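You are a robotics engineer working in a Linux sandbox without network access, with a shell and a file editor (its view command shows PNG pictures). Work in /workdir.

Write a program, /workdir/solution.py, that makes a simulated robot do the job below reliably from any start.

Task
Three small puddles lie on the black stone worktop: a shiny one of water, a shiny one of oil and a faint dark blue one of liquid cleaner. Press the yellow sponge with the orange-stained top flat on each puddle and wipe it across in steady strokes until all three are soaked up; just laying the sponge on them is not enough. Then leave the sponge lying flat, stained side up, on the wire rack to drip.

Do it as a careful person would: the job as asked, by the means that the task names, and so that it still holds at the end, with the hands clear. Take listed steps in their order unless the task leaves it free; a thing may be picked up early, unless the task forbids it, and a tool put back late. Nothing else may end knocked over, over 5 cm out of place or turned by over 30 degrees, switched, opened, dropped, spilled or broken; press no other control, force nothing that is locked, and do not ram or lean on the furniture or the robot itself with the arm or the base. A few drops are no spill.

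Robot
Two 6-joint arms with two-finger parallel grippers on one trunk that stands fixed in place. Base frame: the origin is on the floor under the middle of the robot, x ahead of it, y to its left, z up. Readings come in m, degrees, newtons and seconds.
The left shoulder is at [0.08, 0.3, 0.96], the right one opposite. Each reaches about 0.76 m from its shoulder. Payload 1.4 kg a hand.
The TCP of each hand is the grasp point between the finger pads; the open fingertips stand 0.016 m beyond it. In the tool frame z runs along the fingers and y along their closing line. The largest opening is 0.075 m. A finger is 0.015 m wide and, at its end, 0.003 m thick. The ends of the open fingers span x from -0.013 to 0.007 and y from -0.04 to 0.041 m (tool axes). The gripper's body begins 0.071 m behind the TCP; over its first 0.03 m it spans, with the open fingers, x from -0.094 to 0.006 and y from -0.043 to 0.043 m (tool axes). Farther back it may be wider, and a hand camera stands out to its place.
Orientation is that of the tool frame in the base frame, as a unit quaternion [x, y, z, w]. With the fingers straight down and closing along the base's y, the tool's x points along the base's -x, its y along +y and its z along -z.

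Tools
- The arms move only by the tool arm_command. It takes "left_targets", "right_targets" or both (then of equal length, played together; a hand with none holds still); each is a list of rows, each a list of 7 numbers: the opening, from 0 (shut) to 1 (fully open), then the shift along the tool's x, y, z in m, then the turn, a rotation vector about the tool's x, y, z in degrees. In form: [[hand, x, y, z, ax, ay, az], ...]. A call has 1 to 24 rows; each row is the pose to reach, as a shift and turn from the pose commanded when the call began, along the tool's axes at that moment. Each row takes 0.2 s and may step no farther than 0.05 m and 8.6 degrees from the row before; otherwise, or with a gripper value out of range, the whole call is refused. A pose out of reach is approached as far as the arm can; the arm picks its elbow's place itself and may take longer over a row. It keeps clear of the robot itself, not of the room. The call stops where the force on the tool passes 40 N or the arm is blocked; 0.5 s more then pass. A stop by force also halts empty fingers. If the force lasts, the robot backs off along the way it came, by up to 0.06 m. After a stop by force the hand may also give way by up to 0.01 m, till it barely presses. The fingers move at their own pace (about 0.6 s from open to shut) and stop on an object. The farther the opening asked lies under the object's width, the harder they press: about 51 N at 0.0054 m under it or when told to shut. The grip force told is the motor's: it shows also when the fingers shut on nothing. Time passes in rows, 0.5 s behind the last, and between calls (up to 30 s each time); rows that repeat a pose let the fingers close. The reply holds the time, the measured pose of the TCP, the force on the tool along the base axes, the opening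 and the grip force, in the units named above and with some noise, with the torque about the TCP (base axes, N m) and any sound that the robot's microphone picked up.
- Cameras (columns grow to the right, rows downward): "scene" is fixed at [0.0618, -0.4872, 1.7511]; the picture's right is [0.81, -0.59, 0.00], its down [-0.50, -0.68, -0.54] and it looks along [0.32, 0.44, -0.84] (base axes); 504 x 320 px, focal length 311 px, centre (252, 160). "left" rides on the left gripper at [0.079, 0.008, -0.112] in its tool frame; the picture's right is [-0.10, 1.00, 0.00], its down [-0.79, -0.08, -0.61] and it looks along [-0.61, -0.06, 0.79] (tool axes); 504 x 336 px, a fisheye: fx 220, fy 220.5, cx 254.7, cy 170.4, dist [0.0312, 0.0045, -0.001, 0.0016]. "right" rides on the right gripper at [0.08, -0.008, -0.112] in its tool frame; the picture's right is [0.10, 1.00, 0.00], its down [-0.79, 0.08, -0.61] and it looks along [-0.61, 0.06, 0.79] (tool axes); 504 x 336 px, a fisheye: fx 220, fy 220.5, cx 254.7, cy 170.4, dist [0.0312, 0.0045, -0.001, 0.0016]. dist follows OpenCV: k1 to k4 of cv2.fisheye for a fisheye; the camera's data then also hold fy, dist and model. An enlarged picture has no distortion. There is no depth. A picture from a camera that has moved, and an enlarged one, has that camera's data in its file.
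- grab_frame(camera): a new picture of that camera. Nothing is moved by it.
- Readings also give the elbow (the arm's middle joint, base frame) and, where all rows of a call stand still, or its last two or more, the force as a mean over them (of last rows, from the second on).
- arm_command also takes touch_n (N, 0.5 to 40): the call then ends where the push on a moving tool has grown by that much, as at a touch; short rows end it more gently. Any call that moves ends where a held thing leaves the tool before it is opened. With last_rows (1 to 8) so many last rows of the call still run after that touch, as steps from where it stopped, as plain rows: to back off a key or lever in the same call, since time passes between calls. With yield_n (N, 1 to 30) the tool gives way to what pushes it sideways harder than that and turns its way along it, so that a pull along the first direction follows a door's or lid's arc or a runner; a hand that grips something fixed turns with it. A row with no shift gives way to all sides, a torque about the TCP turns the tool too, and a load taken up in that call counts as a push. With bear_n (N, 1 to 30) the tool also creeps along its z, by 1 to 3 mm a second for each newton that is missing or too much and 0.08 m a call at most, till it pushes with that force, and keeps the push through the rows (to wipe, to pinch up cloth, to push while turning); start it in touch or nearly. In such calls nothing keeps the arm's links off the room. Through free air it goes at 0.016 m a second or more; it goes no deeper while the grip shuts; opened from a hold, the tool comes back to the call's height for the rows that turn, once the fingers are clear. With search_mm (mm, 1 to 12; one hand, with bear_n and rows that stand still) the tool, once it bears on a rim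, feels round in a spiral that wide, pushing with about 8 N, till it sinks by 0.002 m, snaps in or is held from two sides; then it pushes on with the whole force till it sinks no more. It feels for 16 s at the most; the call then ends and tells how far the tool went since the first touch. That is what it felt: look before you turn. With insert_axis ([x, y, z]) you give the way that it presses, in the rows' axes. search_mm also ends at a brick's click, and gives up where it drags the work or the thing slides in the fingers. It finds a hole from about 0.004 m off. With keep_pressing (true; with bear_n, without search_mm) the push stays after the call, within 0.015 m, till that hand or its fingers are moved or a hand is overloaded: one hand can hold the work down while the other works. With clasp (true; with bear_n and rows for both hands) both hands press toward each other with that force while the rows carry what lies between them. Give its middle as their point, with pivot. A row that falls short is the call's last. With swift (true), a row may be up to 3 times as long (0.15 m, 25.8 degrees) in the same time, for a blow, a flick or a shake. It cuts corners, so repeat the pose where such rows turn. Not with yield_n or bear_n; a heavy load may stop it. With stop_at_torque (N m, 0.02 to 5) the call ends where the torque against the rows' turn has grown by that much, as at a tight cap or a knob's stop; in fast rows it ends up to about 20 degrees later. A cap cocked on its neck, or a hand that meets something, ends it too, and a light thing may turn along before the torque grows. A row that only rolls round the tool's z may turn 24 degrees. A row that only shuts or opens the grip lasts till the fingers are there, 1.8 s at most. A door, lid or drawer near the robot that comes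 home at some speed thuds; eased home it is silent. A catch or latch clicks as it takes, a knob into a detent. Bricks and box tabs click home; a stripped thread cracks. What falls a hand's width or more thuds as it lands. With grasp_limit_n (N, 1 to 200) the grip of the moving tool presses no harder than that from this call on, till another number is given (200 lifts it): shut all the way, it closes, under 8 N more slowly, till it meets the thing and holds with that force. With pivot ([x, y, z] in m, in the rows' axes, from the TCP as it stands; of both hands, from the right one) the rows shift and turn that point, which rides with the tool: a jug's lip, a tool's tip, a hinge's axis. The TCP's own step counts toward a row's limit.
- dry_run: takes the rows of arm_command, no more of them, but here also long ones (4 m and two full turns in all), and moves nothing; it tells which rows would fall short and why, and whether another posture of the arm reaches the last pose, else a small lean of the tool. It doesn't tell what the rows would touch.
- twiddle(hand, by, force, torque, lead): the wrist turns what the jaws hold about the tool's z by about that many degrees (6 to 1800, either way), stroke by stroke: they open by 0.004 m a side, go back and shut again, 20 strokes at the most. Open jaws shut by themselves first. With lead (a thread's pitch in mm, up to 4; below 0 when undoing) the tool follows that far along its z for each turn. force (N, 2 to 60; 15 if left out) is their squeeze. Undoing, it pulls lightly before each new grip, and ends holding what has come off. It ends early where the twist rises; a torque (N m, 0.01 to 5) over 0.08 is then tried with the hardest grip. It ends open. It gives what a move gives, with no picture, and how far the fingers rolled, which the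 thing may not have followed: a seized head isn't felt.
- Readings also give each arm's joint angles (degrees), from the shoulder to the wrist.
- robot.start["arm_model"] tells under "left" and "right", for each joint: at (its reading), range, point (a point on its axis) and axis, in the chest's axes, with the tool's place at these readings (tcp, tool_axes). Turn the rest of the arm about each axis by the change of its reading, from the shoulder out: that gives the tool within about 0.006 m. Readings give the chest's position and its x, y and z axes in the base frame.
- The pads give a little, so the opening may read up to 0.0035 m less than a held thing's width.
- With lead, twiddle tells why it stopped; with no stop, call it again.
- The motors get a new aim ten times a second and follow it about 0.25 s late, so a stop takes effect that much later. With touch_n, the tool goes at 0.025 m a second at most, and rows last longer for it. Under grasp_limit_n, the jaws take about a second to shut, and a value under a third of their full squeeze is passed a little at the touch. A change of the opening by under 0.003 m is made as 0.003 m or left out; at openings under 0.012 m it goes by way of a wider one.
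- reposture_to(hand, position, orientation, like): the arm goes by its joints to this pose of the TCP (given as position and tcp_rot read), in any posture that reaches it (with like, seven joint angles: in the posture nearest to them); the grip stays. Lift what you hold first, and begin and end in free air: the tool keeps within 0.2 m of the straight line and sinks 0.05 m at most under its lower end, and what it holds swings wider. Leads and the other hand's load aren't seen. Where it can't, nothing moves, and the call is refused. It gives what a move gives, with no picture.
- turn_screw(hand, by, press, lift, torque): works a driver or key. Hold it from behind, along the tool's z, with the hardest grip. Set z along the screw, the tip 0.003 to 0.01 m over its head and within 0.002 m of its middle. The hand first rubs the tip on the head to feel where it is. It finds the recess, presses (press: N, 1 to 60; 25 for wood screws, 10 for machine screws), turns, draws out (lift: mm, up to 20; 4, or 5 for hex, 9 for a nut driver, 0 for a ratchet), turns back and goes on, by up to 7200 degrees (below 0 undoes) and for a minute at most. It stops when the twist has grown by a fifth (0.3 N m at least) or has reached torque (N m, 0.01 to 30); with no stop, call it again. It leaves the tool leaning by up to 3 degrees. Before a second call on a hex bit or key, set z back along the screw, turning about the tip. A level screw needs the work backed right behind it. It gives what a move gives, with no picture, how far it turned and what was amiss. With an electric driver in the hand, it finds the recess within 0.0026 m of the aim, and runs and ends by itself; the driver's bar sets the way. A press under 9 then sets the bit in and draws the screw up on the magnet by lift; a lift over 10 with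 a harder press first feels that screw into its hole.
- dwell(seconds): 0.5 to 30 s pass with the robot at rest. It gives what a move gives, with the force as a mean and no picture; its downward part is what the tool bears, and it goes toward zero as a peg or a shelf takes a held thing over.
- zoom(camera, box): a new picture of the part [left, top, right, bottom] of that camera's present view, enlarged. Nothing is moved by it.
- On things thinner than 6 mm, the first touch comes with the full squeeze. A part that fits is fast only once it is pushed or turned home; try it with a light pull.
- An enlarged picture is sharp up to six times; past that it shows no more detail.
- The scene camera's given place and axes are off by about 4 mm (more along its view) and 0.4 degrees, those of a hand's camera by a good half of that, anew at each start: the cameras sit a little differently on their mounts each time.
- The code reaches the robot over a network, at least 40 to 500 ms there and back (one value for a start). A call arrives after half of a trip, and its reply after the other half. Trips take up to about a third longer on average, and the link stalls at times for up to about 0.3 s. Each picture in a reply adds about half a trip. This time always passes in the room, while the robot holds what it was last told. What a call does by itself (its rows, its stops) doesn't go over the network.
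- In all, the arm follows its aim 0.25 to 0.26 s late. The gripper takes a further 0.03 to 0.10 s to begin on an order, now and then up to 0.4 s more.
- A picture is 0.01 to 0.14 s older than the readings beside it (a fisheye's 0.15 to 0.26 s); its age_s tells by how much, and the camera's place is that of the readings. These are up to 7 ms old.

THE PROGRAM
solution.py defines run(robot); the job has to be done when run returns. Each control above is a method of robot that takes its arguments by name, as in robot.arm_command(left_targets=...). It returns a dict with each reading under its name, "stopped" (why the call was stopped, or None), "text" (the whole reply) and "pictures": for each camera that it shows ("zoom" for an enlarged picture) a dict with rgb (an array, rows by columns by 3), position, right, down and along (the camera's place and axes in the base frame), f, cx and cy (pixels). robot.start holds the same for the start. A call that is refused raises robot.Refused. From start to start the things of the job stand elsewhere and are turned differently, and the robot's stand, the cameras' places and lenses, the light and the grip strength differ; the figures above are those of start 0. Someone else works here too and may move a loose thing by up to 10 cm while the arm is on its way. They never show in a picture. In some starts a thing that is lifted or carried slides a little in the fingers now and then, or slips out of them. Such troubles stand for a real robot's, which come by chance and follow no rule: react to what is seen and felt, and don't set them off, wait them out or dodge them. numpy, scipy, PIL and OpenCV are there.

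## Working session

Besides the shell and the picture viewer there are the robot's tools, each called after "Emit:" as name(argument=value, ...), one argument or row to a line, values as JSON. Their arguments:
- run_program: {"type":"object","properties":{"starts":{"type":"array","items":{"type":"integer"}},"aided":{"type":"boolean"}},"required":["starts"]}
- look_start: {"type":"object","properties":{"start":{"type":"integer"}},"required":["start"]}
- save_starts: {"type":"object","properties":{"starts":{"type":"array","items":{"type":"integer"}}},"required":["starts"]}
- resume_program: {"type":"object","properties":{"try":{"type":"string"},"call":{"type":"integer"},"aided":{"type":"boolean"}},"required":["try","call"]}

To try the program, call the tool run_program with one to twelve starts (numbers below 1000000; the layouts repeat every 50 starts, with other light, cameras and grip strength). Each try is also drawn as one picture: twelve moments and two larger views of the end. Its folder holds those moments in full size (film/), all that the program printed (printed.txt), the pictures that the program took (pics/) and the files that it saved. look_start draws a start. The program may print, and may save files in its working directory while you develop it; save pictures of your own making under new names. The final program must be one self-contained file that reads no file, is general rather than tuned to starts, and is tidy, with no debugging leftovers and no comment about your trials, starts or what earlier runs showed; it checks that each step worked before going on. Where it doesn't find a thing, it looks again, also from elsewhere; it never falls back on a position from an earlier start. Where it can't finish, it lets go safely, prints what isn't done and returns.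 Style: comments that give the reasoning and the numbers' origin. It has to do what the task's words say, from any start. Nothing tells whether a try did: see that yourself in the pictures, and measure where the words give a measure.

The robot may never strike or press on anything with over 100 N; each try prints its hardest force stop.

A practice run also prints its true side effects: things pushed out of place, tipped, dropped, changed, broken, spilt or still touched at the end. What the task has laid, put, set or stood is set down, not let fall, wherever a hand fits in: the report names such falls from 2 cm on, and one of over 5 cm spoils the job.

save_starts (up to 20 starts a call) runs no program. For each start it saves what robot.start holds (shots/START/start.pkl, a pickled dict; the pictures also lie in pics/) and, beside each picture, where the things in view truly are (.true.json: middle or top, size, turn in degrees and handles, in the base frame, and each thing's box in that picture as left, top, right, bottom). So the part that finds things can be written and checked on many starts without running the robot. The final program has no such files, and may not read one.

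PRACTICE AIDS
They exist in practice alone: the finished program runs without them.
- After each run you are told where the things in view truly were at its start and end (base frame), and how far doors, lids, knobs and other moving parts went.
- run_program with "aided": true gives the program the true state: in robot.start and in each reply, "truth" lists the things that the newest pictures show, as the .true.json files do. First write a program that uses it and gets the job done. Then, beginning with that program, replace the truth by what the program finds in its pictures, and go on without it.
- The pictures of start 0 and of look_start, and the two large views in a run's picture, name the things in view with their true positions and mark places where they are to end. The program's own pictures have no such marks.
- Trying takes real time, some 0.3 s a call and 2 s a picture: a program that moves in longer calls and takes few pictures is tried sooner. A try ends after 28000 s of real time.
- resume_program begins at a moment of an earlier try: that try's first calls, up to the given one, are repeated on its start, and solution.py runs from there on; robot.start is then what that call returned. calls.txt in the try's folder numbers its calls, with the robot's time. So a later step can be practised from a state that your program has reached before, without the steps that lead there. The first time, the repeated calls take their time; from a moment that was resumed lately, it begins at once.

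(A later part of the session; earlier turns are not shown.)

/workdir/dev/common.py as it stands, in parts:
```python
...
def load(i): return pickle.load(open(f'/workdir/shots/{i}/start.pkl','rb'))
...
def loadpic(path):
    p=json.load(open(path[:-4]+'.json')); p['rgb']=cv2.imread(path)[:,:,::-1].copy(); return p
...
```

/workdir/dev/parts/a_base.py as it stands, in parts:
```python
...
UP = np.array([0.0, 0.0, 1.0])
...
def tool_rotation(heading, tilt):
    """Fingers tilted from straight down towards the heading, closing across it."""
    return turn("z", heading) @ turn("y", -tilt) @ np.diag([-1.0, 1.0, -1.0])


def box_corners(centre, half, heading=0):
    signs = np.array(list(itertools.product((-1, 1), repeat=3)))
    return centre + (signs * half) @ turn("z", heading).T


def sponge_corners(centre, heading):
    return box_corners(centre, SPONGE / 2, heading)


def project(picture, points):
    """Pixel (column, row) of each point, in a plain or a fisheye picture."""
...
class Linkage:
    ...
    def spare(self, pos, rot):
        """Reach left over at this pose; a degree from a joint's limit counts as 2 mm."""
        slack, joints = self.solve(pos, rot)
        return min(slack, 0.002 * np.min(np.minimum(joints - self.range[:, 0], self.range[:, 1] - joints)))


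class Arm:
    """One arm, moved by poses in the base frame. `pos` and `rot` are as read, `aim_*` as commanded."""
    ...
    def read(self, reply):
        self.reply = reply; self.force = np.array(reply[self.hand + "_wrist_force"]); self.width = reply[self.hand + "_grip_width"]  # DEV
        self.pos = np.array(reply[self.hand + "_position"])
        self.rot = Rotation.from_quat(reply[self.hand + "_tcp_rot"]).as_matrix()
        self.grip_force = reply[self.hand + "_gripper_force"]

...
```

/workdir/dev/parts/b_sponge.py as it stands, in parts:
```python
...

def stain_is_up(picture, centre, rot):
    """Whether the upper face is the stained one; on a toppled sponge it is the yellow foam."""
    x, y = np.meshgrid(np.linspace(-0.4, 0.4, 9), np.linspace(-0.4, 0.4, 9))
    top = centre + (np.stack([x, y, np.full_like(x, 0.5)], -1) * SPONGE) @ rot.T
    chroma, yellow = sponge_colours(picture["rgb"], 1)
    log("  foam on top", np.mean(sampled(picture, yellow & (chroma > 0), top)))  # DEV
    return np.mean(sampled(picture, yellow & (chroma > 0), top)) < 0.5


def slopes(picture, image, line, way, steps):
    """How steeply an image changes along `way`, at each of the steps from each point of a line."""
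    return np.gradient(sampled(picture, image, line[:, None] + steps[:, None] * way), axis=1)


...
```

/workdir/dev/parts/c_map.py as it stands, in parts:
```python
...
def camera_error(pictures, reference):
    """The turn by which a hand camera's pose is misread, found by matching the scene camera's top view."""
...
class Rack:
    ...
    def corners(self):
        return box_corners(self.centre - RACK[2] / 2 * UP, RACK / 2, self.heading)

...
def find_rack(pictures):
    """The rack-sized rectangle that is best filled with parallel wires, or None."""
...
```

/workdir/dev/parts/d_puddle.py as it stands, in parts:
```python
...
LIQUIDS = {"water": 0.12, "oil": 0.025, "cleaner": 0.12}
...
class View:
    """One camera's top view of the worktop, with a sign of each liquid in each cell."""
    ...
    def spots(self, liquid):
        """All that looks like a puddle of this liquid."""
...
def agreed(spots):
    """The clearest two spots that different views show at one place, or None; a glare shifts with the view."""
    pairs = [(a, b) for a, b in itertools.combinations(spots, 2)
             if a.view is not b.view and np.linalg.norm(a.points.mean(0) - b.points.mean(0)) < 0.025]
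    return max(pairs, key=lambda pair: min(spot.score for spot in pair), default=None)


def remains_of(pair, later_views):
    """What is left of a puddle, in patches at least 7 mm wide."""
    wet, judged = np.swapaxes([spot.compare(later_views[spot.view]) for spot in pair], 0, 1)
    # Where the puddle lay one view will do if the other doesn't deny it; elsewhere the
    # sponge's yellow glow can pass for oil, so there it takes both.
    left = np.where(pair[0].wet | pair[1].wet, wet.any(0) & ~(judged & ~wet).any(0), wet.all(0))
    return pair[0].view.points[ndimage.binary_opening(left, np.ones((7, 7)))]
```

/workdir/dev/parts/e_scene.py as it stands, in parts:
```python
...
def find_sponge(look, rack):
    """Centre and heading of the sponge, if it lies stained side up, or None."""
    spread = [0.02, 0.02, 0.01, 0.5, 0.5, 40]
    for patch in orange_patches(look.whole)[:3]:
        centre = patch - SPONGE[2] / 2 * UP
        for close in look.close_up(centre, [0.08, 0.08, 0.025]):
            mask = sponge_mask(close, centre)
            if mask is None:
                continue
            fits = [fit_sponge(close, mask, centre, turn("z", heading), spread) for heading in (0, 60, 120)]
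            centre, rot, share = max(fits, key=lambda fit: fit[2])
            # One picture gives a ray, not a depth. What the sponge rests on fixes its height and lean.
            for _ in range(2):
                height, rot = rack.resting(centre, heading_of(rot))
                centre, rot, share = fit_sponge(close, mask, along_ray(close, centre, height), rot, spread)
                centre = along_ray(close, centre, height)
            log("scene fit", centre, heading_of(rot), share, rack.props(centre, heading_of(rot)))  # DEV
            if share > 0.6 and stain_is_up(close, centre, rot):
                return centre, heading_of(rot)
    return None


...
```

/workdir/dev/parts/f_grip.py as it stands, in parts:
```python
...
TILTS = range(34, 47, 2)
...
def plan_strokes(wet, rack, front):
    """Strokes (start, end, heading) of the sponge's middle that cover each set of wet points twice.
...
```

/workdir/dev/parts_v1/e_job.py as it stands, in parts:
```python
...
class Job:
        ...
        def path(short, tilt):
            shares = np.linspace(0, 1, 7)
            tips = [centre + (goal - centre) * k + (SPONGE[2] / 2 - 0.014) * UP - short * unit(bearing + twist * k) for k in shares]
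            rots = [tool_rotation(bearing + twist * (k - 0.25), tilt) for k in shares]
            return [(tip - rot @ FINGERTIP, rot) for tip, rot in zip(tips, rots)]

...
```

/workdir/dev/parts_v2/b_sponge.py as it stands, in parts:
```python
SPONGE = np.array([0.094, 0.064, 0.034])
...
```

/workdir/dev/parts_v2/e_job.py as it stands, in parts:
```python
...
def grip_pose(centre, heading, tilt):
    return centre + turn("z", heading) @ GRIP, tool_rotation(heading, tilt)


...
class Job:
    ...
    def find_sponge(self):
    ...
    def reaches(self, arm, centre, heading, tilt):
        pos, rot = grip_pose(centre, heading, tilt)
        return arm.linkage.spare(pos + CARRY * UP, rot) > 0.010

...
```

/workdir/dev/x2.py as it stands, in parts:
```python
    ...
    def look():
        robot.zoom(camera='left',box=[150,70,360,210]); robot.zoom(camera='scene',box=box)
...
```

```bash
            if arm is not but:
                arm.stand_back()

    def looks(self):
        """The scene camera's last look and then, for as long as the caller asks, new ones from the hands."""
        yield self.overview
        for viewpoint in VIEWPOINTS:
            hand, bearing, distance, tilt = viewpoint
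            arm = self.arms[hand]
            self.stand_back(but=arm)
            arm.opening = 1.0
            arm.swing_to(bearing)
            arm.move(arm.linkage.base + distance * unit(bearing) + (TABLE + 0.2) * UP,
                     tool_rotation(-15 * arm.outward, tilt), settle=2)
            look = Look(self.robot, hand)
            for left in (70, 235):  # the half of the picture that the fingers leave free
                look.tiles += look.zoom([(left, 0), (left + 200, 165)])
            # Reckoned once, while the puddles are there to match; the arm comes back to the same posture.
            if viewpoint not in self.camera_errors:
                self.camera_errors[viewpoint] = camera_error(look.tiles, View(self.overview.tiles, self.things()))
            look.correct(self.camera_errors[viewpoint])
            yield look

    def survey(self):
        """Finds the rack and the sponge anew, from elsewhere too if the scene camera doesn't show them."""
        self.stand_back()
        self.overview = Look(self.robot, "scene")
        half = np.ptp(AREA, axis=1) / [4, 6]  # in 2 by 3 tiles, wires and puddles' edges are sharp
        for tile in itertools.product((1, 3), (1, 3, 5)):
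            self.overview.tiles += self.overview.close_up([*AREA[:, 0] + half * tile, TABLE], [*half, 0])
        log("survey", truth_now(self.robot))  # DEV
        self.rack = self.sponge = None
        for look in self.looks():
            self.rack = self.rack or find_rack(look.tiles)
            self.sponge = self.rack and find_sponge(look, self.rack)
            if self.sponge:
                self.front = self.front or self.rack.corners()[:, 0].min()
                return
        raise GiveUp("no sponge is to be seen lying stained side up" if self.rack else "no rack is to be seen")

    def check_rack(self):
        """As long as the rack stays put, the scene camera shows its wires in the very same pixels."""
        x, y = np.meshgrid(np.linspace(-0.5, 0.5, 120), np.linspace(-0.5, 0.5, 80), indexing="ij")
        points = self.rack.centre + (np.stack([x, y, 0 * x], -1) * RACK) @ self.rack.axes.T
        wires = []
        for picture in self.overview.whole, Look(self.robot, "scene").whole:
            grey = brightness(picture["rgb"])
            wires.append(sampled(picture, grey - blurred(grey, 2), points).reshape(3, -1))
        # The arm may hide some of the rack, so one unchanged third of it is enough.
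        log("rack same", np.array([np.corrcoef(*third)[0, 1] for third in zip(*wires)]))  # DEV
        if max(np.corrcoef(*third)[0, 1] for third in zip(*wires)) < 0.5:
            raise Setback("the rack has been moved")

    def views(self):
        self.survey()
        return (View(look.tiles, self.things()) for look in self.looks())

    def find_puddles(self):
        """For each liquid that is found, the two spots that agree on it."""
        self.first_views, puddles = [], {}
        spots = {liquid: [] for liquid in LIQUIDS}
        for view in self.views():
            self.first_views.append(view)
            for liquid in LIQUIDS:
                spots[liquid] += view.spots(liquid)
                puddles[liquid] = agreed(spots[liquid])
            if all(puddles.values()):
                break
        for liquid, pair in puddles.items():  # DEV
            log("puddle", liquid, [(self.first_views.index(s.view), round(float(s.score), 3), np.round(s.points.mean(0)[:2] - self.rack.centre[:2] + [0.6, 0.16], 3).tolist(), np.round(np.ptp(s.points, axis=0)[:2], 3).tolist()) for s in pair or []])  # DEV
        return {liquid: pair for liquid, pair in puddles.items() if pair}

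    def still_wet(self, puddles):
        """The wet points of each puddle of which more than a few drops (1 cm2, a fiftieth) are left."""
        later_views = dict(zip(self.first_views, self.views()))
        remains = {liquid: remains_of(pair, later_views) for liquid, pair in puddles.items()}
        log("remains", {liquid: len(points) for liquid, points in remains.items()})  # DEV
        return {liquid: points for liquid, points in remains.items() if len(points) * PITCH**2 > 0.0001}
EOF
cat > parts/f_grip.py <<'EOF'


# ---------------------------------------------------------------- with the sponge in hand

# The TCP's place in the sponge's axes. The fingers' slanted ends then hold it at its middle and
# stay 6 mm above its underside, so that only foam touches the stone.
GRIP = np.array([-0.005, 0.0, 0.009])
GRIP_WIDTH = 0.034  # squeezed to half its width, the foam gives 6 to 11 N and its ends stay flat
HOLDING = 3.0       # N of grip force; with less, the fingers are empty
# The tool's tilt: more of it reaches farther, but past 46 the hand's camera comes too near the worktop.
TILTS = range(34, 47, 2)
# The sponge is carried low, so that it falls little if it slips: this far above the worktop or
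# the rack, which allows for its ends drooping by 6 mm and for the arm's height straying by 10.
OVER_TABLE, OVER_RACK = 0.018, 0.024
DROOP = 0.006
PRESS = 3.0  # N; enough to flatten the foam on the stone, while the drag stays within what the grip holds


def grip_pose(centre, heading, tilt):
    return centre + turn("z", heading) @ GRIP, tool_rotation(heading, tilt)


def see_end(arm, centre, rot):
    """The sponge's centre as the hand's camera sees it now, near the one given."""
    offset = arm.camera_offset * arm.rot[:, 1]
    return fit_end(Look(arm.robot, arm.hand).whole, centre + offset, rot) - offset


class Grip:
    """The sponge in a hand.

    The arm's readings are off by millimetres and degrees, and so is the scene camera. The pose read
    at the grip, with the sponge at a place known from that camera, ties the two together.
    """

    def __init__(self, arm, scene, centre, heading):
        self.arm, self.scene = arm, scene
        self.taken_at = self.place = centre, heading
        self.shift = arm.pos - centre - turn("z", heading) @ GRIP
        self.rot = scene.rack.resting(centre, heading)[1].T @ arm.aim_rot
        self.first_seen = self.last_seen = self.axes = None
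        # How far the soft joints leave the tool behind its aim (shift, turn) under the drag of a stroke
        # towards the robot and of one to the right. These are first guesses; each stroke measures it anew.
        self.give = [(np.array([0.028, 0.008, 0]), np.array([2, -7, -1])),
                     (np.array([0.016, 0.022, 0]), np.array([3, -5, 2]))]

    def close(self, seen, axes):
        """Shuts the fingers and notes, in the tool's axes, how the sponge sits in them."""
        arm = self.arm
        arm.set_opening(GRIP_WIDTH)
        log("gripped", arm.width, arm.grip_force, self.shift)  # DEV
        if arm.grip_force < HOLDING:
            raise Setback("the fingers shut on nothing")
        self.first_seen = self.last_seen = arm.rot.T @ (see_end(arm, seen, axes) - arm.pos)
        self.axes = arm.rot.T @ axes

    def pose(self, centre, heading):
        """The tool's pose that has the sponge level at this place."""
        return centre + turn("z", heading) @ GRIP + self.shift, turn("z", heading) @ self.rot

    def check(self):
        """Looks whether the sponge has slid in the fingers; returns how much lower than usual it hangs."""
        arm = self.arm
        self.last_seen = arm.rot.T @ (see_end(arm, arm.pos + arm.rot @ self.last_seen, arm.rot @ self.axes) - arm.pos)
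        slid = self.axes.T @ (self.last_seen - self.first_seen)
        log("slid", slid, STRENGTH[-3:])  # DEV
        if np.linalg.norm(slid) > 0.02:  # by then the fingers hold only its rim
            raise Setback("the sponge slid in the fingers")
        return max(0, -slid[2] - DROOP)

    def carry(self, poses, **options):
        for _ in range(3):
            done = self.arm.follow(poses, **options)
            if self.arm.grip_force < HOLDING:
                break
            if done:
                return
            # Foam that relaxes in the fingers can read as a lost load too; the camera tells which it is.
            log("flicker")  # DEV
            self.check()
            poses = poses[-1:]
        raise Setback("the sponge slipped out")

    def hold_height(self, height):
        """Goes by the height read, since the joints' friction leaves the tool up to 15 mm off its aim."""
        arm = self.arm
        for _ in range(4):
            if abs(height - arm.pos[2]) > 0.005:
                self.carry([(arm.aim_pos + (height - arm.pos[2]) * UP, arm.aim_rot)], speed=0.08)

    def carry_to(self, centre, heading):
        """Carries the sponge in stages, short ones over the light rack, with height and grip checked for each."""
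        origin, old_heading = self.place

        def stages(length):
            shares = np.linspace(0, 1, 2 + int(np.linalg.norm(centre - origin) / length))
            return [(origin + (centre - origin) * k, old_heading + (heading - old_heading) * k) for k in shares]

        crosses = any(self.scene.rack.overlap(*place) > -0.003 for place in stages(0.02))
        clearance = RACK[2] + OVER_RACK if crosses else OVER_TABLE
        height = TABLE + clearance + SPONGE[2] / 2 + GRIP[2] + self.shift[2]
        self.hold_height(height)
        for place in stages(0.05 if crosses else 0.12)[1:]:
            self.hold_height(height + self.check())
            pos, rot = self.pose(*place)
            self.carry([(np.r_[pos[:2], self.arm.aim_pos[2]], rot)], speed=0.1)
            self.place = place

    def lower(self):
        """Brings the sponge down where it is, till it rests on what lies under it."""
        height, _ = self.scene.rack.resting(*self.place)
        self.hold_height(height + GRIP[2] + self.shift[2] - 0.002)

    def release(self):
        """Opens, and draws the fingers up and a little back, away from the sponge's far end."""
        arm = self.arm
        arm.set_opening(OPENING)
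        arm.move(arm.aim_pos + 0.06 * UP - 0.015 * unit(heading_of(arm.aim_rot)), speed=0.08)

    def stroke(self, start, end, heading):
        """Presses the sponge down at `start`, draws it to `end` at a steady pace and lifts it."""
        arm = self.arm
        self.carry_to(start, heading)
        self.lower()
        pos, rot = self.pose(start, heading)
        press = {"bear_n": PRESS, "insert_axis": (rot.T @ -UP).tolist()}
        self.carry([], settle=4, **press)
        # The aim leads by what the joints give, so that the sponge stays flat and keeps to its lane.
        way = np.argmax(np.abs(end - start))
        lag, twist = self.give[way]
        lead, eased = np.r_[pos[:2], arm.aim_pos[2]] - lag, spin(-twist) @ rot
        speed = (np.linalg.norm(lag) + np.linalg.norm(end - start)) / 4.4  # 22 rows: one call, with no halt
        self.carry([(lead, eased), (lead + end - start, eased)], speed=speed, **press)
        self.place = end, heading
        self.give[way] = (np.clip(arm.pos - arm.aim_pos, -0.04, 0.04) * [1, 1, 0],
                          np.clip(spin_of(arm.rot @ arm.aim_rot.T), -9, 9))
        pos, rot = self.pose(end, heading)
        log("stroked", start, end, arm.pos - pos)  # DEV
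        if np.linalg.norm(arm.pos - pos) > 0.03:  # half the sponge's width
            raise Setback("the sponge didn't get across")
        # Pressing has lowered the robot's own aim by some 25 mm, which the lift has to make up for.
        self.carry([(np.r_[pos[:2], arm.aim_pos[2] + 0.025 + OVER_TABLE], rot)], speed=0.08)
        self.hold_height(pos[2] + OVER_TABLE)
        # So take the aim from the reading again: after a rise, friction holds the tool about 8 mm under it.
        arm.aim_pos = arm.pos + 0.008 * UP


def plan_strokes(wet, rack, front):
    """Strokes (start, end, heading) of the sponge's middle that cover each set of wet points twice.

    They begin on dry stone beyond a puddle and are drawn towards the robot, because the soft arm pulls
    more steadily than it pushes. The second pass reaches wider and takes up what the first pushed aside.
    """
    heading = np.clip(folded(rack.heading, 0, 90), -10, 10)  # along the rack, to get close to it
    axes = turn("z", heading)
    half_length, half_width, half_height = SPONGE / 2
    boxes = sorted((((points @ axes).min(0), (points @ axes).max(0)) for points in wet), key=lambda box: -box[1][0])
    # Other things stand beyond the farthest puddle, so the sponge's far end stays within 2 cm of it.
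    # Its middle stays within 2 cm of where the worktop is known to reach.
    farthest, nearest = boxes[0][1][0] + 0.02 - half_length, front - 0.02

    def stroke(start, end):
        return axes @ [*start, TABLE + half_height], axes @ [*end, TABLE + half_height], heading

    def lanes(start, end, right, left):
        span = sorted((right + half_width, left - half_width))
        free = [y for y in np.arange(span[0], span[1] + 0.002, 0.002)
                if clears(rack, stroke((start, y), (end, y)), 0.005)]
        # At 4 cm apart the lanes overlap by a third.
        spaced = np.linspace(free[0], free[-1], 1 + int(np.ceil((free[-1] - free[0]) / 0.04))) if free else []
        return [stroke((start, y), (end, y)) for y in spaced]

    first_pass, second_pass = [], []
    for (near, right, _), (far, left, _) in boxes:
        start = far + half_length + 0.003
        if start <= farthest:
            first_pass += lanes(start, max(nearest, near + 0.015), right - 0.015, left + 0.015)
        else:
            # With no room beyond it, sweep the puddle from its left; that pushes some liquid 2 cm on.
            middle = (near + far) / 2
            first_pass.append(stroke((middle, left + half_width + 0.004), (middle, right + half_width - 0.005)))
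            start, right = farthest, right - 0.02
        end = min(start - 0.04, max(nearest, min(near - 0.01, start - 0.1)))  # 10 cm or more, where there is room
        second_pass += lanes(start, end, right - 0.028, left + 0.028)
    return first_pass + second_pass


def clears(rack, stroke, gap):
    start, end, heading = stroke
    return max(rack.overlap(start, heading), rack.overlap(end, heading)) < -gap
EOF
cat > parts/g_job.py <<'EOF'


# ---------------------------------------------------------------- taking the sponge

FINGERTIP = np.array([-0.003, 0.0, 0.016])  # in the tool's axes, from the robot's description
ENTRY = 0.015  # the fingers go round the sponge this much too high, as the arm's height jumps when it stretches


def reaches(arm, centre, heading, tilt):
    """Whether the arm can hold the sponge over this place with 10 mm to spare for corrections."""
    pos, rot = grip_pose(centre, heading, tilt)
    return arm.linkage.spare(pos + OVER_TABLE * UP, rot) > 0.01


def can_grasp(arm, rack, centre, heading, tilt):
    """Whether the arm reaches the sponge with its fingers, and its low-hanging camera, clear of the rack."""
    fingers = box_corners(centre, [0.015, 0.042, 0], heading)
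    camera = centre - np.outer([0.15, 0.24], unit(heading))  # where it is at the grip and on the way in
    free = rack.inset(fingers).max() < -0.008 and (tilt <= 42 or rack.inset(camera).max() < -0.02)
    raised = rack.inset(centre) > 0 or rack.props(centre, heading)
    return (free or raised) and reaches(arm, centre, heading, tilt)


def grasp_tilt(arm, rack, centre, heading, tilts):
    """The first of the tilts at which the arm can take the sponge, or None."""
    heading = folded(heading, arm.bearing(centre))
    return next((tilt for tilt in tilts if can_grasp(arm, rack, centre, heading, tilt)), None)


def handy_places(arm, scene, centre, heading, tilt):
    """Places on the worktop, and turns of the sponge, at which the arm can take it; the least change first.

    They lie no farther from the robot than the sponge does, where other things stand, and still
    do if the sponge ends up 15 mm too far out, 5 mm aside or turned by 6 degrees.
    """
    changes = itertools.product(np.arange(-0.24, 0.01, 0.02), np.arange(-0.24, 0.25, 0.02), range(-60, 61, 15))
    for dx, dy, twist in sorted(changes, key=lambda change: np.hypot(*change[:2]) + 0.0007 * abs(change[2])):
        place = np.array([centre[0] + dx, centre[1] + dy, TABLE + SPONGE[2] / 2])
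        if (scene.rack.overlap(place, heading + twist) < -0.015
                and sponge_corners(place, heading + twist)[:, 0].min() > scene.front
                and all(grasp_tilt(arm, scene.rack, place + [0.015, aside, 0], heading + twist + turned, [tilt])
                        for aside in (-0.005, 0.005) for turned in (-6, 6))):
            yield place, twist


def drag_path(arm, centre, goal, twist):
    """Poses that slide and turn the sponge to the goal with the fingertips pressed 14 mm into its top, or None."""
    bearing = arm.bearing(centre)
    shares = np.linspace(0, 1, 7)
    # Best press on its middle, with the tool as upright as the reach allows. The left hand's
    # camera passes over the rack, so it has to stay higher.
    for short, tilt in itertools.product((0, 0.01, 0.02), range(24, 55 if arm.hand == "right" else 45, 2)):
        tips = [centre + (goal - centre) * k + (SPONGE[2] / 2 - 0.014) * UP - short * unit(bearing + twist * k)
                for k in shares]
        rots = [tool_rotation(bearing + twist * (k - 0.25), tilt) for k in shares]
        poses = [(tip - rot @ FINGERTIP, rot) for tip, rot in zip(tips, rots)]
        if all(arm.linkage.spare(pos + 0.03 * UP, rot) > 0.008 for pos, rot in poses):
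            return poses
    return None


def sight(arm, rack, centre, heading):
    """The sponge's centre and axes as a hand hovering behind it sees them, if it is still at this place."""
    look = Look(arm.robot, arm.hand)
    if arm.opening == 1:
        arm.camera_offset = finger_offset(look.whole, arm.pos, arm.rot)
    _, expected = rack.resting(centre, heading)
    for close in look.close_up(centre, [0.08, 0.08, 0.035]):
        mask = sponge_mask(close, centre)
        if mask is None:
            break
        seen, axes, share = fit_sponge(close, mask, centre, expected, [0.02, 0.02, 0.015, 4, 4, 8])
        seen = seen - arm.camera_offset * arm.rot[:, 1]
        # With the tool's misread turn taken out, the two cameras mostly agree within 15 mm. If they don't,
        # the sponge may have been moved; it hasn't if a new look with both gives the same difference.
        earlier, arm.drift = arm.drift, expected @ axes.T @ (seen - arm.pos) - (centre - arm.pos)
        log("hand fit", seen - centre, spin_of(expected.T @ axes), share, arm.camera_offset, arm.drift)  # DEV
        if share > 0.6 and (np.hypot(*arm.drift[:2]) < 0.015 or np.linalg.norm(arm.drift - earlier) < 0.008):
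            return seen, axes
    raise Setback("the sponge isn't where it was seen")


def drag(arm, rack, centre, heading, poses):
    """Slides the sponge along a drag_path; two fingertips 3 cm apart turn it too."""
    pos, rot = poses[0]
    log("drag", arm.hand, centre, heading, poses[-1][0] - pos, heading_of(poses[-1][1]) - heading_of(rot))  # DEV
    arm.opening = 0.03 / OPENING
    arm.swing_to(arm.bearing(centre))
    arm.move(pos + 0.07 * UP - 0.07 * unit(arm.bearing(centre)), rot, settle=1)
    sight(arm, rack, centre, heading)
    arm.move(pos + arm.drift + 0.035 * UP)
    arm.move(pos + arm.drift, speed=0.05, settle=1)
    arm.follow([(pos + arm.drift, rot) for pos, rot in poses], speed=0.04)
    arm.move(arm.aim_pos + (arm.aim_pos - arm.pos) * [1, 1, 0], speed=0.04)  # make up for the tool's lag
    arm.move(arm.aim_pos + 0.08 * UP, speed=0.1)


def go_round(arm, rack, centre, heading, tilt):
    """Brings the open fingers round the sponge; returns its centre and axes as the hand sees them.

    They have 5 mm to spare on each side, less than the arm's error, and a finger that lands on an edge
    would tip the sponge. So they come in from its end, with a look and a correction at every step.
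    """
    pos, rot = grip_pose(centre, heading, tilt)
    above = pos - 0.09 * unit(heading) + 0.06 * UP
    arm.opening = 1.0
    arm.swing_to(arm.bearing(above))
    arm.move(above, rot, settle=1)
    first, axes = sight(arm, rack, centre, heading)
    yaw, _, roll = Rotation.from_matrix(axes).as_euler("ZYX", degrees=True)
    rot = turn("z", yaw) @ turn("x", roll) @ tool_rotation(0, tilt)

    def miss(back=0, high=0):
        """The way, in the sponge's axes, to a place so far behind and above the grip."""
        return GRIP + [-back, 0, high] - axes.T @ (arm.pos - seen)

    def step(shift):
        arm.move(arm.aim_pos + axes @ shift, rot, speed=0.05, settle=1)
        now = see_end(arm, seen, axes)
        log("  end", axes.T @ (now - first), axes.T @ (arm.pos - now) - GRIP, STRENGTH[-3:])  # DEV
        if np.linalg.norm(now - first) > 0.022:  # a misread turn of 6 degrees makes 12 mm over the way in
            raise Setback("the sponge moved as the fingers went round it")
        return now

    seen = first
    for back in 0.092, 0.079, 0.066:  # at the last, the fingertips are 10 mm short of its end
        seen = step(miss(back, ENTRY))
    for _ in range(3):
        if abs(miss()[1]) > 0.003:
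            seen = step(miss() * [0, 1, 0])
    for back in 0.044, 0.022, 0:
        seen = step(miss(back, ENTRY))
    for _ in range(6):
        if not -0.002 < miss()[2] < 0.004:
            seen = step(np.clip(miss(), -0.009, 0.009) * [0, 1, 1])
    log("entered")  # DEV
    return seen, axes


def rack_place(arm, rack, tilt):
    """(Inset, centre, heading) of the place that the arm reaches farthest inside the rack; 5 cm is enough."""
    places = [(rack.centre + rack.axes @ [x, y, SPONGE[2] / 2], heading)
              for x in np.arange(-0.13, 0.131, 0.01) for y in np.arange(-0.08, 0.081, 0.01)
              for heading in (0, -20 * arm.outward, -40 * arm.outward)]
    options = [(round(min(rack.inset(sponge_corners(*place)).min(), 0.05), 3), *place) for place in places]
    options.sort(key=lambda option: (-option[0], np.linalg.norm(option[1] - arm.linkage.base)))
    return next((option for option in options if reaches(arm, *option[1:], tilt)), (-np.inf, None, None))


# ---------------------------------------------------------------- the job

ON_RACK = 0.012  # the sponge is on the rack if all of it lies this far inside; the cameras judge that to 1 cm


class Job:
    def __init__(self, robot):
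        self.left, self.right = Arm(robot, "left"), Arm(robot, "right")
        self.scene = Scene(robot, {"left": self.left, "right": self.right})
        self.grip = None

    def persist(self, step, *arguments):
        """Does a step; after a setback it lets go and begins that step again."""
        for _ in range(8):
            try:
                return step(*arguments)
            except Setback as setback:
                reason = str(setback)
                log("SETBACK", reason, truth_now(self.scene.robot))  # DEV
                self.let_go()
        raise GiveUp(reason)

    def let_go(self):
        """Sets the sponge down where it is, if it is still held, and opens the hand."""
        grip, self.grip = self.grip, None
        if grip:
            with contextlib.suppress(Setback):
                if grip.arm.grip_force >= HOLDING:
                    grip.lower()
            with contextlib.suppress(Setback):
                grip.release()

    def grasp(self, arm, tilt):
        centre, heading = self.scene.sponge
        heading = folded(heading, arm.bearing(centre))
        seen, axes = go_round(arm, self.scene.rack, centre, heading, tilt)
        self.grip = Grip(arm, self.scene, centre, heading)
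        self.grip.close(seen, axes)

    def set_down(self, centre, heading):
        self.grip.carry_to(centre, heading)
        log("set down", centre, heading)  # DEV
        self.let_go()

    def bring_near(self, arm, tilt):
        """Gets the sponge to where the arm can take it: by lifting it if a hand can, else by sliding it."""
        rack, (centre, heading) = self.scene.rack, self.scene.sponge
        helpers = sorted((self.left, self.right), key=lambda helper: np.linalg.norm(centre - helper.linkage.base))
        for helper in helpers:
            helper_tilt = grasp_tilt(helper, rack, centre, heading, TILTS[3:])
            if not helper_tilt:
                continue
            heading = folded(heading, helper.bearing(centre))
            for place, twist in handy_places(arm, self.scene, centre, heading, tilt):
                if can_grasp(helper, rack, place, heading + twist, helper_tilt):
                    log("relay", helper.hand, place, heading + twist)  # DEV
                    self.grasp(helper, helper_tilt)
                    return self.set_down(place, heading + twist)
        for helper in helpers:
            for place, twist in itertools.islice(handy_places(helper, self.scene, centre, heading, tilt), 3):
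                poses = drag_path(helper, centre, place, twist)
                if poses:
                    return drag(helper, rack, centre, heading, poses)
        raise GiveUp("the sponge lies out of reach")

    def take(self, arm, tilts):
        """Takes the sponge, as last surveyed, at the first of the tilts that will do, and returns that tilt."""
        for _ in range(5):
            rack, sponge = self.scene.rack, self.scene.sponge
            tilt = grasp_tilt(arm, rack, *sponge, tilts)
            log("take", arm.hand, tilts, tilt)  # DEV
            if tilt and not rack.props(*sponge):  # a leaning sponge would sit askew, so it is laid flat first
                self.grasp(arm, tilt)
                return tilt
            self.bring_near(arm, tilts[-1])
            self.scene.survey()
        raise GiveUp("the sponge can't be brought within reach")

    def wipe_lane(self, stroke, tilts):
        if self.grip:
            self.scene.check_rack()
        else:
            self.scene.survey()
            self.take(self.right, tilts)
        if clears(self.scene.rack, stroke, 0.002):
            self.grip.stroke(*stroke)

    def put_back(self):
        if self.grip:
            self.set_down(*self.grip.taken_at)

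    def wipe_puddles(self):
        """Wipes with the right hand, on whose side the puddles lie, till none of them shows any more."""
        puddles = self.persist(self.scene.find_puddles)
        wet = {liquid: np.vstack([spot.points for spot in pair]) for liquid, pair in puddles.items()}
        for _ in range(3):
            if not wet:
                break
            strokes = plan_strokes(wet.values(), self.scene.rack, self.scene.front)
            tilts = [tilt for tilt in TILTS
                     if all(reaches(self.right, start, heading, tilt) for start, _, heading in strokes)]
            for stroke in strokes:
                self.persist(self.wipe_lane, stroke, tilts or TILTS[-1:])
            self.persist(self.put_back)  # a hand that holds the sponge would hide the worktop
            wet = self.persist(self.scene.still_wet, puddles)
        faults = [f"no {liquid} is to be seen" for liquid in LIQUIDS if liquid not in puddles]
        faults += [f"some {liquid} is left" for liquid in wet]
        if faults:
            raise GiveUp(", ".join(faults))

    def lies_on_rack(self):
        """Stands back and looks; the survey finds only a sponge that lies stained side up."""
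        self.scene.survey()
        log("inset", self.scene.rack.inset(sponge_corners(*self.scene.sponge)).min())  # DEV
        return self.scene.rack.inset(sponge_corners(*self.scene.sponge)).min() > ON_RACK

    def lay_on_rack(self):
        if self.lies_on_rack():
            return
        insets = {arm: {tilt: rack_place(arm, self.scene.rack, tilt)[0] for tilt in TILTS}
                  for arm in (self.right, self.left)}
        # The right hand has just put the sponge down and can take it again as it lies, so it goes
        # first if it gets the sponge 28 mm inside, twice the error of setting it down.
        arm = max(insets, key=lambda arm: min(max(insets[arm].values()), 0.028))
        best = min(max(insets[arm].values()), 0.04)
        tilt = self.take(arm, [tilt for tilt in TILTS if insets[arm][tilt] >= best]) if best > ON_RACK else None
        inset, *place = rack_place(arm, self.scene.rack, tilt) if tilt else (best,)
        if inset <= ON_RACK:
            raise GiveUp("the rack is out of reach")
        self.set_down(*place)
        if not self.lies_on_rack():
            raise Setback("the sponge doesn't lie well on the rack")

    def leave_on_rack(self):
        self.persist(self.lay_on_rack)


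def run(robot):
    job = Job(robot)
    for step, name in (job.wipe_puddles, "wiping up the puddles"), (job.leave_on_rack, "laying the sponge on the rack"):
        try:
            step()
        except (GiveUp, robot.Refused) as reason:
            print(f"Not done: {name} ({reason}).")
            with contextlib.suppress(Setback, robot.Refused):
                job.let_go()
                job.scene.stand_back()
EOF
cat >> parts/dev.py <<'EOF'
STRENGTH=[]
EOF
cat > build.sh <<'EOF'
cd /workdir/dev; cat parts/a_base.py parts/dev.py parts/b_sponge.py parts/c_map.py parts/d_puddle.py parts/e_scene.py parts/f_grip.py parts/g_job.py $@ > ../solution.py; python -c "import ast;ast.parse(open('../solution.py').read())"
EOF
cat > final.sh <<'EOF'
cd /workdir/dev; cat parts/a_base.py parts/b_sponge.py parts/c_map.py parts/d_puddle.py parts/e_scene.py parts/f_grip.py parts/g_job.py | grep -v '# DEV' > ../solution.py; python -c "import ast;ast.parse(open('../solution.py').read())"; wc -l ../solution.py; awk 'length>120' ../solution.py
EOF
sh final.sh; sh build.sh; python -m pyflakes ../solution.py 2>&1 | head
```

```text
1245 ../solution.py
python3.13: No module named pyflakes
```

```bash
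cd /workdir/dev; cat > replay.py <<'EOF'
# offline replay of the looking steps from a run's pictures
import glob,os,pickle,sys,json,re,time
from common import loadpic,tile,save,gam
for f in ['a_base','dev','b_sponge','c_map','d_puddle','e_scene','f_grip','g_job']: exec(open(f'parts/{f}.py').read())
LOG=[]
def log(*a): LOG.append([np.round(np.asarray(x,float),4).tolist() if isinstance(x,(np.ndarray,float,np.floating)) else x for x in a])
def LP(f):
    p=loadpic(f)
    for k in ('position','right','down','along'): p[k]=np.array(p[k])
    return p
def pics(d):
    return sorted((int(os.path.basename(f).split('_')[0]),os.path.basename(f).split('_')[1][:-4],f) for f in glob.glob(d+'/pics/*.png'))
def runs(a): return sorted(g for x in a.split(',') for g in glob.glob(f'../runs/{x}*'))
def looks(d):
    """(scene tiles, scene frame, sponge zoom, [hand zoom pairs]) for every survey"""
    P=[p for p in pics(d) if p[0]>0]; out=[]
    code=''.join({'zoom':'z','scene':'s'}.get(p[1],'h') for p in P)
    old=int(os.path.basename(d)[:3])<25
    for m in re.finditer(r'(z{5,6})s*(s)(z)s*((?:hzz)*)' if old else r'(s)(z{5,6}?)s?(z)((?:hzz)*|$)(?!z)',code):
        t,s=(1,2) if old else (2,1)
        out.append(([p[2] for p in P[m.start(t):m.end(t)]],P[m.start(s)][2],P[m.start(3)][2],[[P[k+1][2],P[k+2][2]] for k in range(m.start(4),m.end(4),3)]))
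    return out
class FakeLook:
    def __init__(s,whole,close): s.whole=LP(whole); s.close=LP(close)
    def close_up(s,c,h): return [s.close]
def corr(p,e): return {**p,**{a:e.T@p[a] for a in('right','down','along')}}
def views_of(look,errors):
    tiles=[LP(f) for f in look[0]]; rack=find_rack(tiles); sp=find_sponge(FakeLook(look[1],look[2]),rack); things=[rack.corners(),sponge_corners(*sp)]
    V=[View(tiles,things)]
    for n,h in enumerate(look[3]):
        ps=[LP(f) for f in h]
        if n not in errors: errors[n]=camera_error(ps,V[0])
        V.append(View([corr(p,errors[n]) for p in ps],things))
    return V,rack,sp
EOF
cat > t_all.py <<'EOF'
from replay import *
from multiprocessing import Pool
start=pickle.load(open('../shots/0/start.pkl','rb'))
class R: pass
R.start=start; arm=Arm(R,'right')
def one(d):
    LOG.clear(); L=looks(d); H=[l for l in L if l[3]]; err={}
    V,rack,sp=views_of(H[0],err)
    pud={l:agreed([s for v in V for s in v.spots(l)]) for l in LIQUIDS}
    wet=[np.vstack([s.points for s in p]) for p in pud.values() if p]
    S=plan_strokes(wet,rack,rack.corners()[:,0].min())
    tilts=[t for t in TILTS if all(reaches(arm,s,h,t) for s,_,h in S)]
    out=f'{d[8:]} found {len(wet)} strokes {len(S)} tilts {tilts[:1]} worst {min(arm.linkage.spare(grip_pose(s,h,46)[0]+0.018*UP,tool_rotation(h,46)) for s,_,h in S):.3f}'
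    for h in H[1:2]:
        W,_,_=views_of(h,err); later=dict(zip(V,W)); out+=' rem '+str([len(remains_of(p,later)) for p in pud.values() if p])
    if not L[-1][3]: views_of(L[-1],err)
    return out+' shares '+str([l[4] for l in LOG if l[0]=='scene fit' for l in [[0]+l]])+' foam '+str([l[1] for l in LOG if 'foam' in l[0]])
if __name__=='__main__':
    with Pool(6) as p:
        for o in p.imap(one,runs(sys.argv[1])): print(o,flush=True)
EOF
nproc; time python t_all.py 019,020,021,023,024; python - <<'EOF'
import pickle
s=pickle.load(open('/workdir/shots/0/start.pkl','rb')); print(s['arm_model']['right']['range'])
EOF
```

```text
2
019_start27 found 3 strokes 18 tilts [36] worst 0.053 rem [0, 0, 0] shares [0.9833, 0.9833, 0.9667] foam [0.2743, 0.2501, 0.2419]
019_start40 found 3 strokes 18 tilts [42] worst 0.028 rem [0, 0, 0] shares [1.0, 1.0, 1.0] foam [0.1557, 0.2275, 0.2264]
020_start201 found 3 strokes 18 tilts [44] worst 0.025 rem [0, 0, 0] shares [0.9917, 1.0, 0.9917] foam [0.307, 0.2734, 0.2885]
020_start203 found 3 strokes 18 tilts [42] worst 0.027 rem [0, 0, 0] shares [0.9833, 1.0, 0.9833] foam [0.2175, 0.1889, 0.1802]
020_start206 found 3 strokes 18 tilts [34] worst 0.063 rem [0, 0, 0] shares [1.0, 0.9833, 0.9917] foam [0.3146, 0.2861, 0.2912]
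020_start208 found 3 strokes 18 tilts [44] worst 0.025 rem [0, 0, 0] shares [0.9667, 0.9667, 0.9333] foam [0.2266, 0.2076, 0.2264]
020_start211 found 3 strokes 18 tilts [36] worst 0.052 rem [0, 0, 0] shares [0.9917, 0.9667, 0.95] foam [0.2135, 0.2255, 0.202]
020_start246 found 3 strokes 18 tilts [] worst 0.005 rem [0, 0, 0] shares [0.9917, 0.9917, 1.0] foam [0.1964, 0.2186, 0.2067]
021_start212 found 3 strokes 18 tilts [36] worst 0.051 rem [0, 0, 0] shares [1.0, 1.0, 0.9917] foam [0.241, 0.2326, 0.217]
021_start214 found 3 strokes 18 tilts [34] worst 0.071 rem [0, 0, 0] shares [0.9833, 0.975, 0.975] foam [0.2959, 0.2695, 0.2301]
021_start215 found 3 strokes 18 tilts [42] worst 0.034 rem [0, 0, 0] shares [1.0, 0.9833, 0.95] foam [0.2328, 0.2509, 0.2371]
[[-148.0, 173.0], [-88.0, 118.0], [0.0, 0.0], [2.0, 175.0], [-88.0, 88.0], [2.0, 178.0], [-118.0, 118.0]]multiprocessing.pool.RemoteTraceback: 
"""
Traceback (most recent call last):
  File "/workdir/dev/t_all.py", line 8, in one
    V,rack,sp=views_of(H[0],err)
              ~~~~~~~~^^^^^^^^^^
  File "/workdir/dev/replay.py", line 28, in views_of
    tiles=[LP(f) for f in look[0]]; rack=find_rack(tiles); sp=find_sponge(FakeLook(look[1],look[2]),rack); things=[rack.corners(),sponge_corners(*sp)]
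                                                                                                                                  ~~~~~~~~~~~~~~^^^^^
TypeError: replay.sponge_corners() argument after * must be an iterable, not NoneType
"""

The above exception was the direct cause of the following exception:

Traceback (most recent call last):
  File "/workdir/dev/t_all.py", line 20, in <module>
    for o in p.imap(one,runs(sys.argv[1])): print(o,flush=True)
             ~~~~~~^^^^^^^^^^^^^^^^^^^^^^^
TypeError: replay.sponge_corners() argument after * must be an iterable, not NoneType

real	0m41.061s
user	1m13.692s
sys	0m6.597s
```

```bash
cd /workdir/dev; python - <<'EOF'
import re
s=open('parts/b_sponge.py').read()
a=s.index('def stain_is_up'); b=s.index('def slopes')
s=s[:a]+'''def stain_is_up(picture, mask, centre, rot):
    """Whether the upper face is less yellow than the sides; on a toppled sponge it is the other way round."""
    corners = centre + box_corners(SPONGE[2] / 2 * UP, SPONGE / 2 * [1, 1, 0]) @ rot.T
    top = cv2.fillConvexPoly(np.zeros(mask.shape, np.uint8), cv2.convexHull(project(picture, corners).astype(int)), 1) > 0
    _, green, blue = np.moveaxis(np.log(picture["rgb"] + 8.0), -1, 0)
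    log("  foam on top", np.median((green - blue)[mask & ~top]) - np.median((green - blue)[mask & top]))  # DEV
    return np.median((green - blue)[mask & top]) < np.median((green - blue)[mask & ~top])


'''+s[b:]
open('parts/b_sponge.py','w').write(s)
s=open('parts/e_scene.py').read()
s=s.replace('stain_is_up(close, centre, rot)','stain_is_up(close, mask, centre, rot)')
open('parts/e_scene.py','w').write(s)
EOF
grep -H "scene fit" ../runs/01[4-8]*/log.txt | cut -c1-150 | awk '{print}' | grep -v ' 0\.9[0-9]* (' | head -20; sed -i 's/Pool(6)/Pool(2)/' t_all.py;  python t_all.py 021_start218,021_start219,021_start22,021_start24,023,024
```

```text
../runs/014_start27/log.txt:scene fit [0.6094, -0.0178, 0.9175] 21.9483 1.0 ([0.606, -0.02, 0.917], 21.7, 0.932)
../runs/014_start27/log.txt:scene fit [0.3967, -0.1862, 0.9172] 52.2055 0.7833 ([0.415, -0.188, 0.948], 53.3, 0.995)
../runs/014_start27/log.txt:scene fit [0.3966, -0.1861, 0.9171] 51.9288 0.7167 ([0.415, -0.188, 0.948], 53.3, 0.995)
../runs/014_start27/log.txt:scene fit [0.397, -0.1864, 0.9172] 53.2095 0.7 ([0.415, -0.188, 0.948], 53.3, 0.995)
../runs/014_start27/log.txt:scene fit [0.3966, -0.186, 0.917] 51.9054 0.75 ([0.415, -0.188, 0.948], 53.3, 0.995)
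../runs/014_start27/log.txt:scene fit [0.3969, -0.1858, 0.917] 52.3396 0.7083 ([0.415, -0.188, 0.948], 53.3, 0.995)
../runs/014_start27/log.txt:scene fit [0.3967, -0.1862, 0.9171] 52.2788 0.7417 ([0.415, -0.188, 0.948], 53.3, 0.995)
../runs/014_start27/log.txt:scene fit [0.3967, -0.1862, 0.9172] 52.3672 0.7083 ([0.415, -0.188, 0.948], 53.3, 0.995)
../runs/014_start27/log.txt:scene fit [0.3965, -0.186, 0.917] 51.7449 0.775 ([0.415, -0.188, 0.948], 53.3, 0.995)
../runs/014_start40/log.txt:scene fit [0.6375, -0.0479, 0.918] 90.4894 1.0 ([0.639, -0.033, 0.917], 89.4, 0.932)
../runs/014_start40/log.txt:scene fit [0.6374, -0.0478, 0.918] 90.4644 1.0 ([0.639, -0.033, 0.917], 89.4, 0.932)
../runs/014_start40/log.txt:scene fit [0.621, -0.0677, 0.9182] 28.9264 1.0 ([0.622, -0.052, 0.917], 28.9, 0.932)
../runs/014_start40/log.txt:scene fit [0.6256, -0.0631, 0.9182] 27.7228 1.0 ([0.627, -0.048, 0.917], 27.1, 0.932)
../runs/014_start40/log.txt:scene fit [0.6257, -0.063, 0.9182] 27.7308 1.0 ([0.627, -0.048, 0.917], 27.1, 0.932)
../runs/014_start40/log.txt:scene fit [0.6237, -0.0555, 0.9183] 28.6183 1.0 ([0.625, -0.041, 0.917], 28.6, 0.932)
../runs/014_start40/log.txt:scene fit [0.6237, -0.0555, 0.9183] 28.6433 1.0 ([0.625, -0.041, 0.917], 28.6, 0.932)
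../runs/014_start40/log.txt:scene fit [0.6249, -0.048, 0.9183] 28.6474 1.0 ([0.626, -0.033, 0.917], 28.9, 0.932)
../runs/014_start40/log.txt:scene fit [0.6249, -0.048, 0.9183] 28.6607 1.0 ([0.626, -0.033, 0.917], 28.9, 0.932)
../runs/014_start40/log.txt:scene fit [0.5429, -0.0542, 0.9181] -10.6251 1.0 ([0.546, -0.038, 0.917], -11.6, 0.932)
../runs/014_start40/log.txt:scene fit [0.5437, 0.2161, 0.9181] 3.2141 1.0 ([0.547, 0.228, 0.917], 3.2, 0.932)
021_start218 found 3 strokes 18 tilts [36] worst 0.054 rem [0, 63, 0] shares [0.8333, 0.9833, 0.9417] foam [0.3613, 0.3995, 0.3686]
021_start219 found 3 strokes 18 tilts [46] worst 0.010 rem [0, 0, 0] shares [0.9083, 0.9833, 0.9833] foam [0.1295, 0.2475, 0.0871]
021_start221 found 3 strokes 18 tilts [36] worst 0.053 rem [0, 0, 0] shares [0.975, 0.975, 0.9417] foam [0.1932, 0.2368, 0.3203]
021_start223 found 3 strokes 18 tilts [36] worst 0.050 rem [0, 0, 0] shares [1.0, 1.0, 0.9917] foam [0.0463, 0.0916, 0.13]
021_start228 found 3 strokes 19 tilts [34] worst 0.062 rem [0, 0, 0] shares [1.0, 0.9833, 0.9417] foam [0.1554, 0.1911, 0.2316]
021_start229 found 3 strokes 18 tilts [42] worst 0.032 rem [0, 0, 0] shares [0.95, 0.9583, 0.95] foam [0.2703, 0.3244, 0.3263]
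021_start248 found 3 strokes 19 tilts [] worst 0.002 rem [0, 0, 0] shares [1.0, 1.0, 0.9667] foam [0.2126, 0.2997, 0.2257]
023_start262 found 3 strokes 18 tilts [36] worst 0.053 rem [1286, 439, 302] shares [1.0, 0.9917] foam [0.1568, 0.1946]
024_start212 found 3 strokes 18 tilts [36] worst 0.051 rem [0, 0, 189] shares [1.0, 1.0] foam [0.0912, 0.1401]
```

```bash
cd /workdir/dev; ls; wc -l parts/*; cat build.sh final.sh
```

```text
build.sh
common.py
e1.py
e2.py
e3.py
e4.py
e5.py
e6.py
e7.py
e8.py
e9.py
ends.py
final.sh
kin.py
lg.sh
lib0.py
look.py
parts
parts_v1
parts_v2
replay.py
sheet.py
solution_021.py
stats.py
t_all.py
t_ba.py
t_col.py
t_corr.py
t_end.py
t_fing.py
t_fing2.py
t_fing3.py
t_fit.py
t_hand.py
t_ik.py
t_low.py
t_mos.py
t_occ.py
t_plan.py
t_plan2.py
t_pud.py
t_rack.py
t_rem.py
t_size.py
v1.py
x1.py
x2.py
x3.py
x4.py
x5.py
  228 parts/a_base.py
  172 parts/b_sponge.py
  119 parts/c_map.py
  102 parts/d_puddle.py
   34 parts/dev.py
  163 parts/e_scene.py
  190 parts/f_grip.py
  296 parts/g_job.py
 1304 total
cd /workdir/dev; cat parts/a_base.py parts/dev.py parts/b_sponge.py parts/c_map.py parts/d_puddle.py parts/e_scene.py parts/f_grip.py parts/g_job.py $@ > ../solution.py; python -c "import ast;ast.parse(open('../solution.py').read())"
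cd /workdir/dev; cat parts/a_base.py parts/b_sponge.py parts/c_map.py parts/d_puddle.py parts/e_scene.py parts/f_grip.py parts/g_job.py | grep -v '# DEV' > ../solution.py; python -c "import ast;ast.parse(open('../solution.py').read())"; wc -l ../solution.py; awk 'length>120' ../solution.py
```

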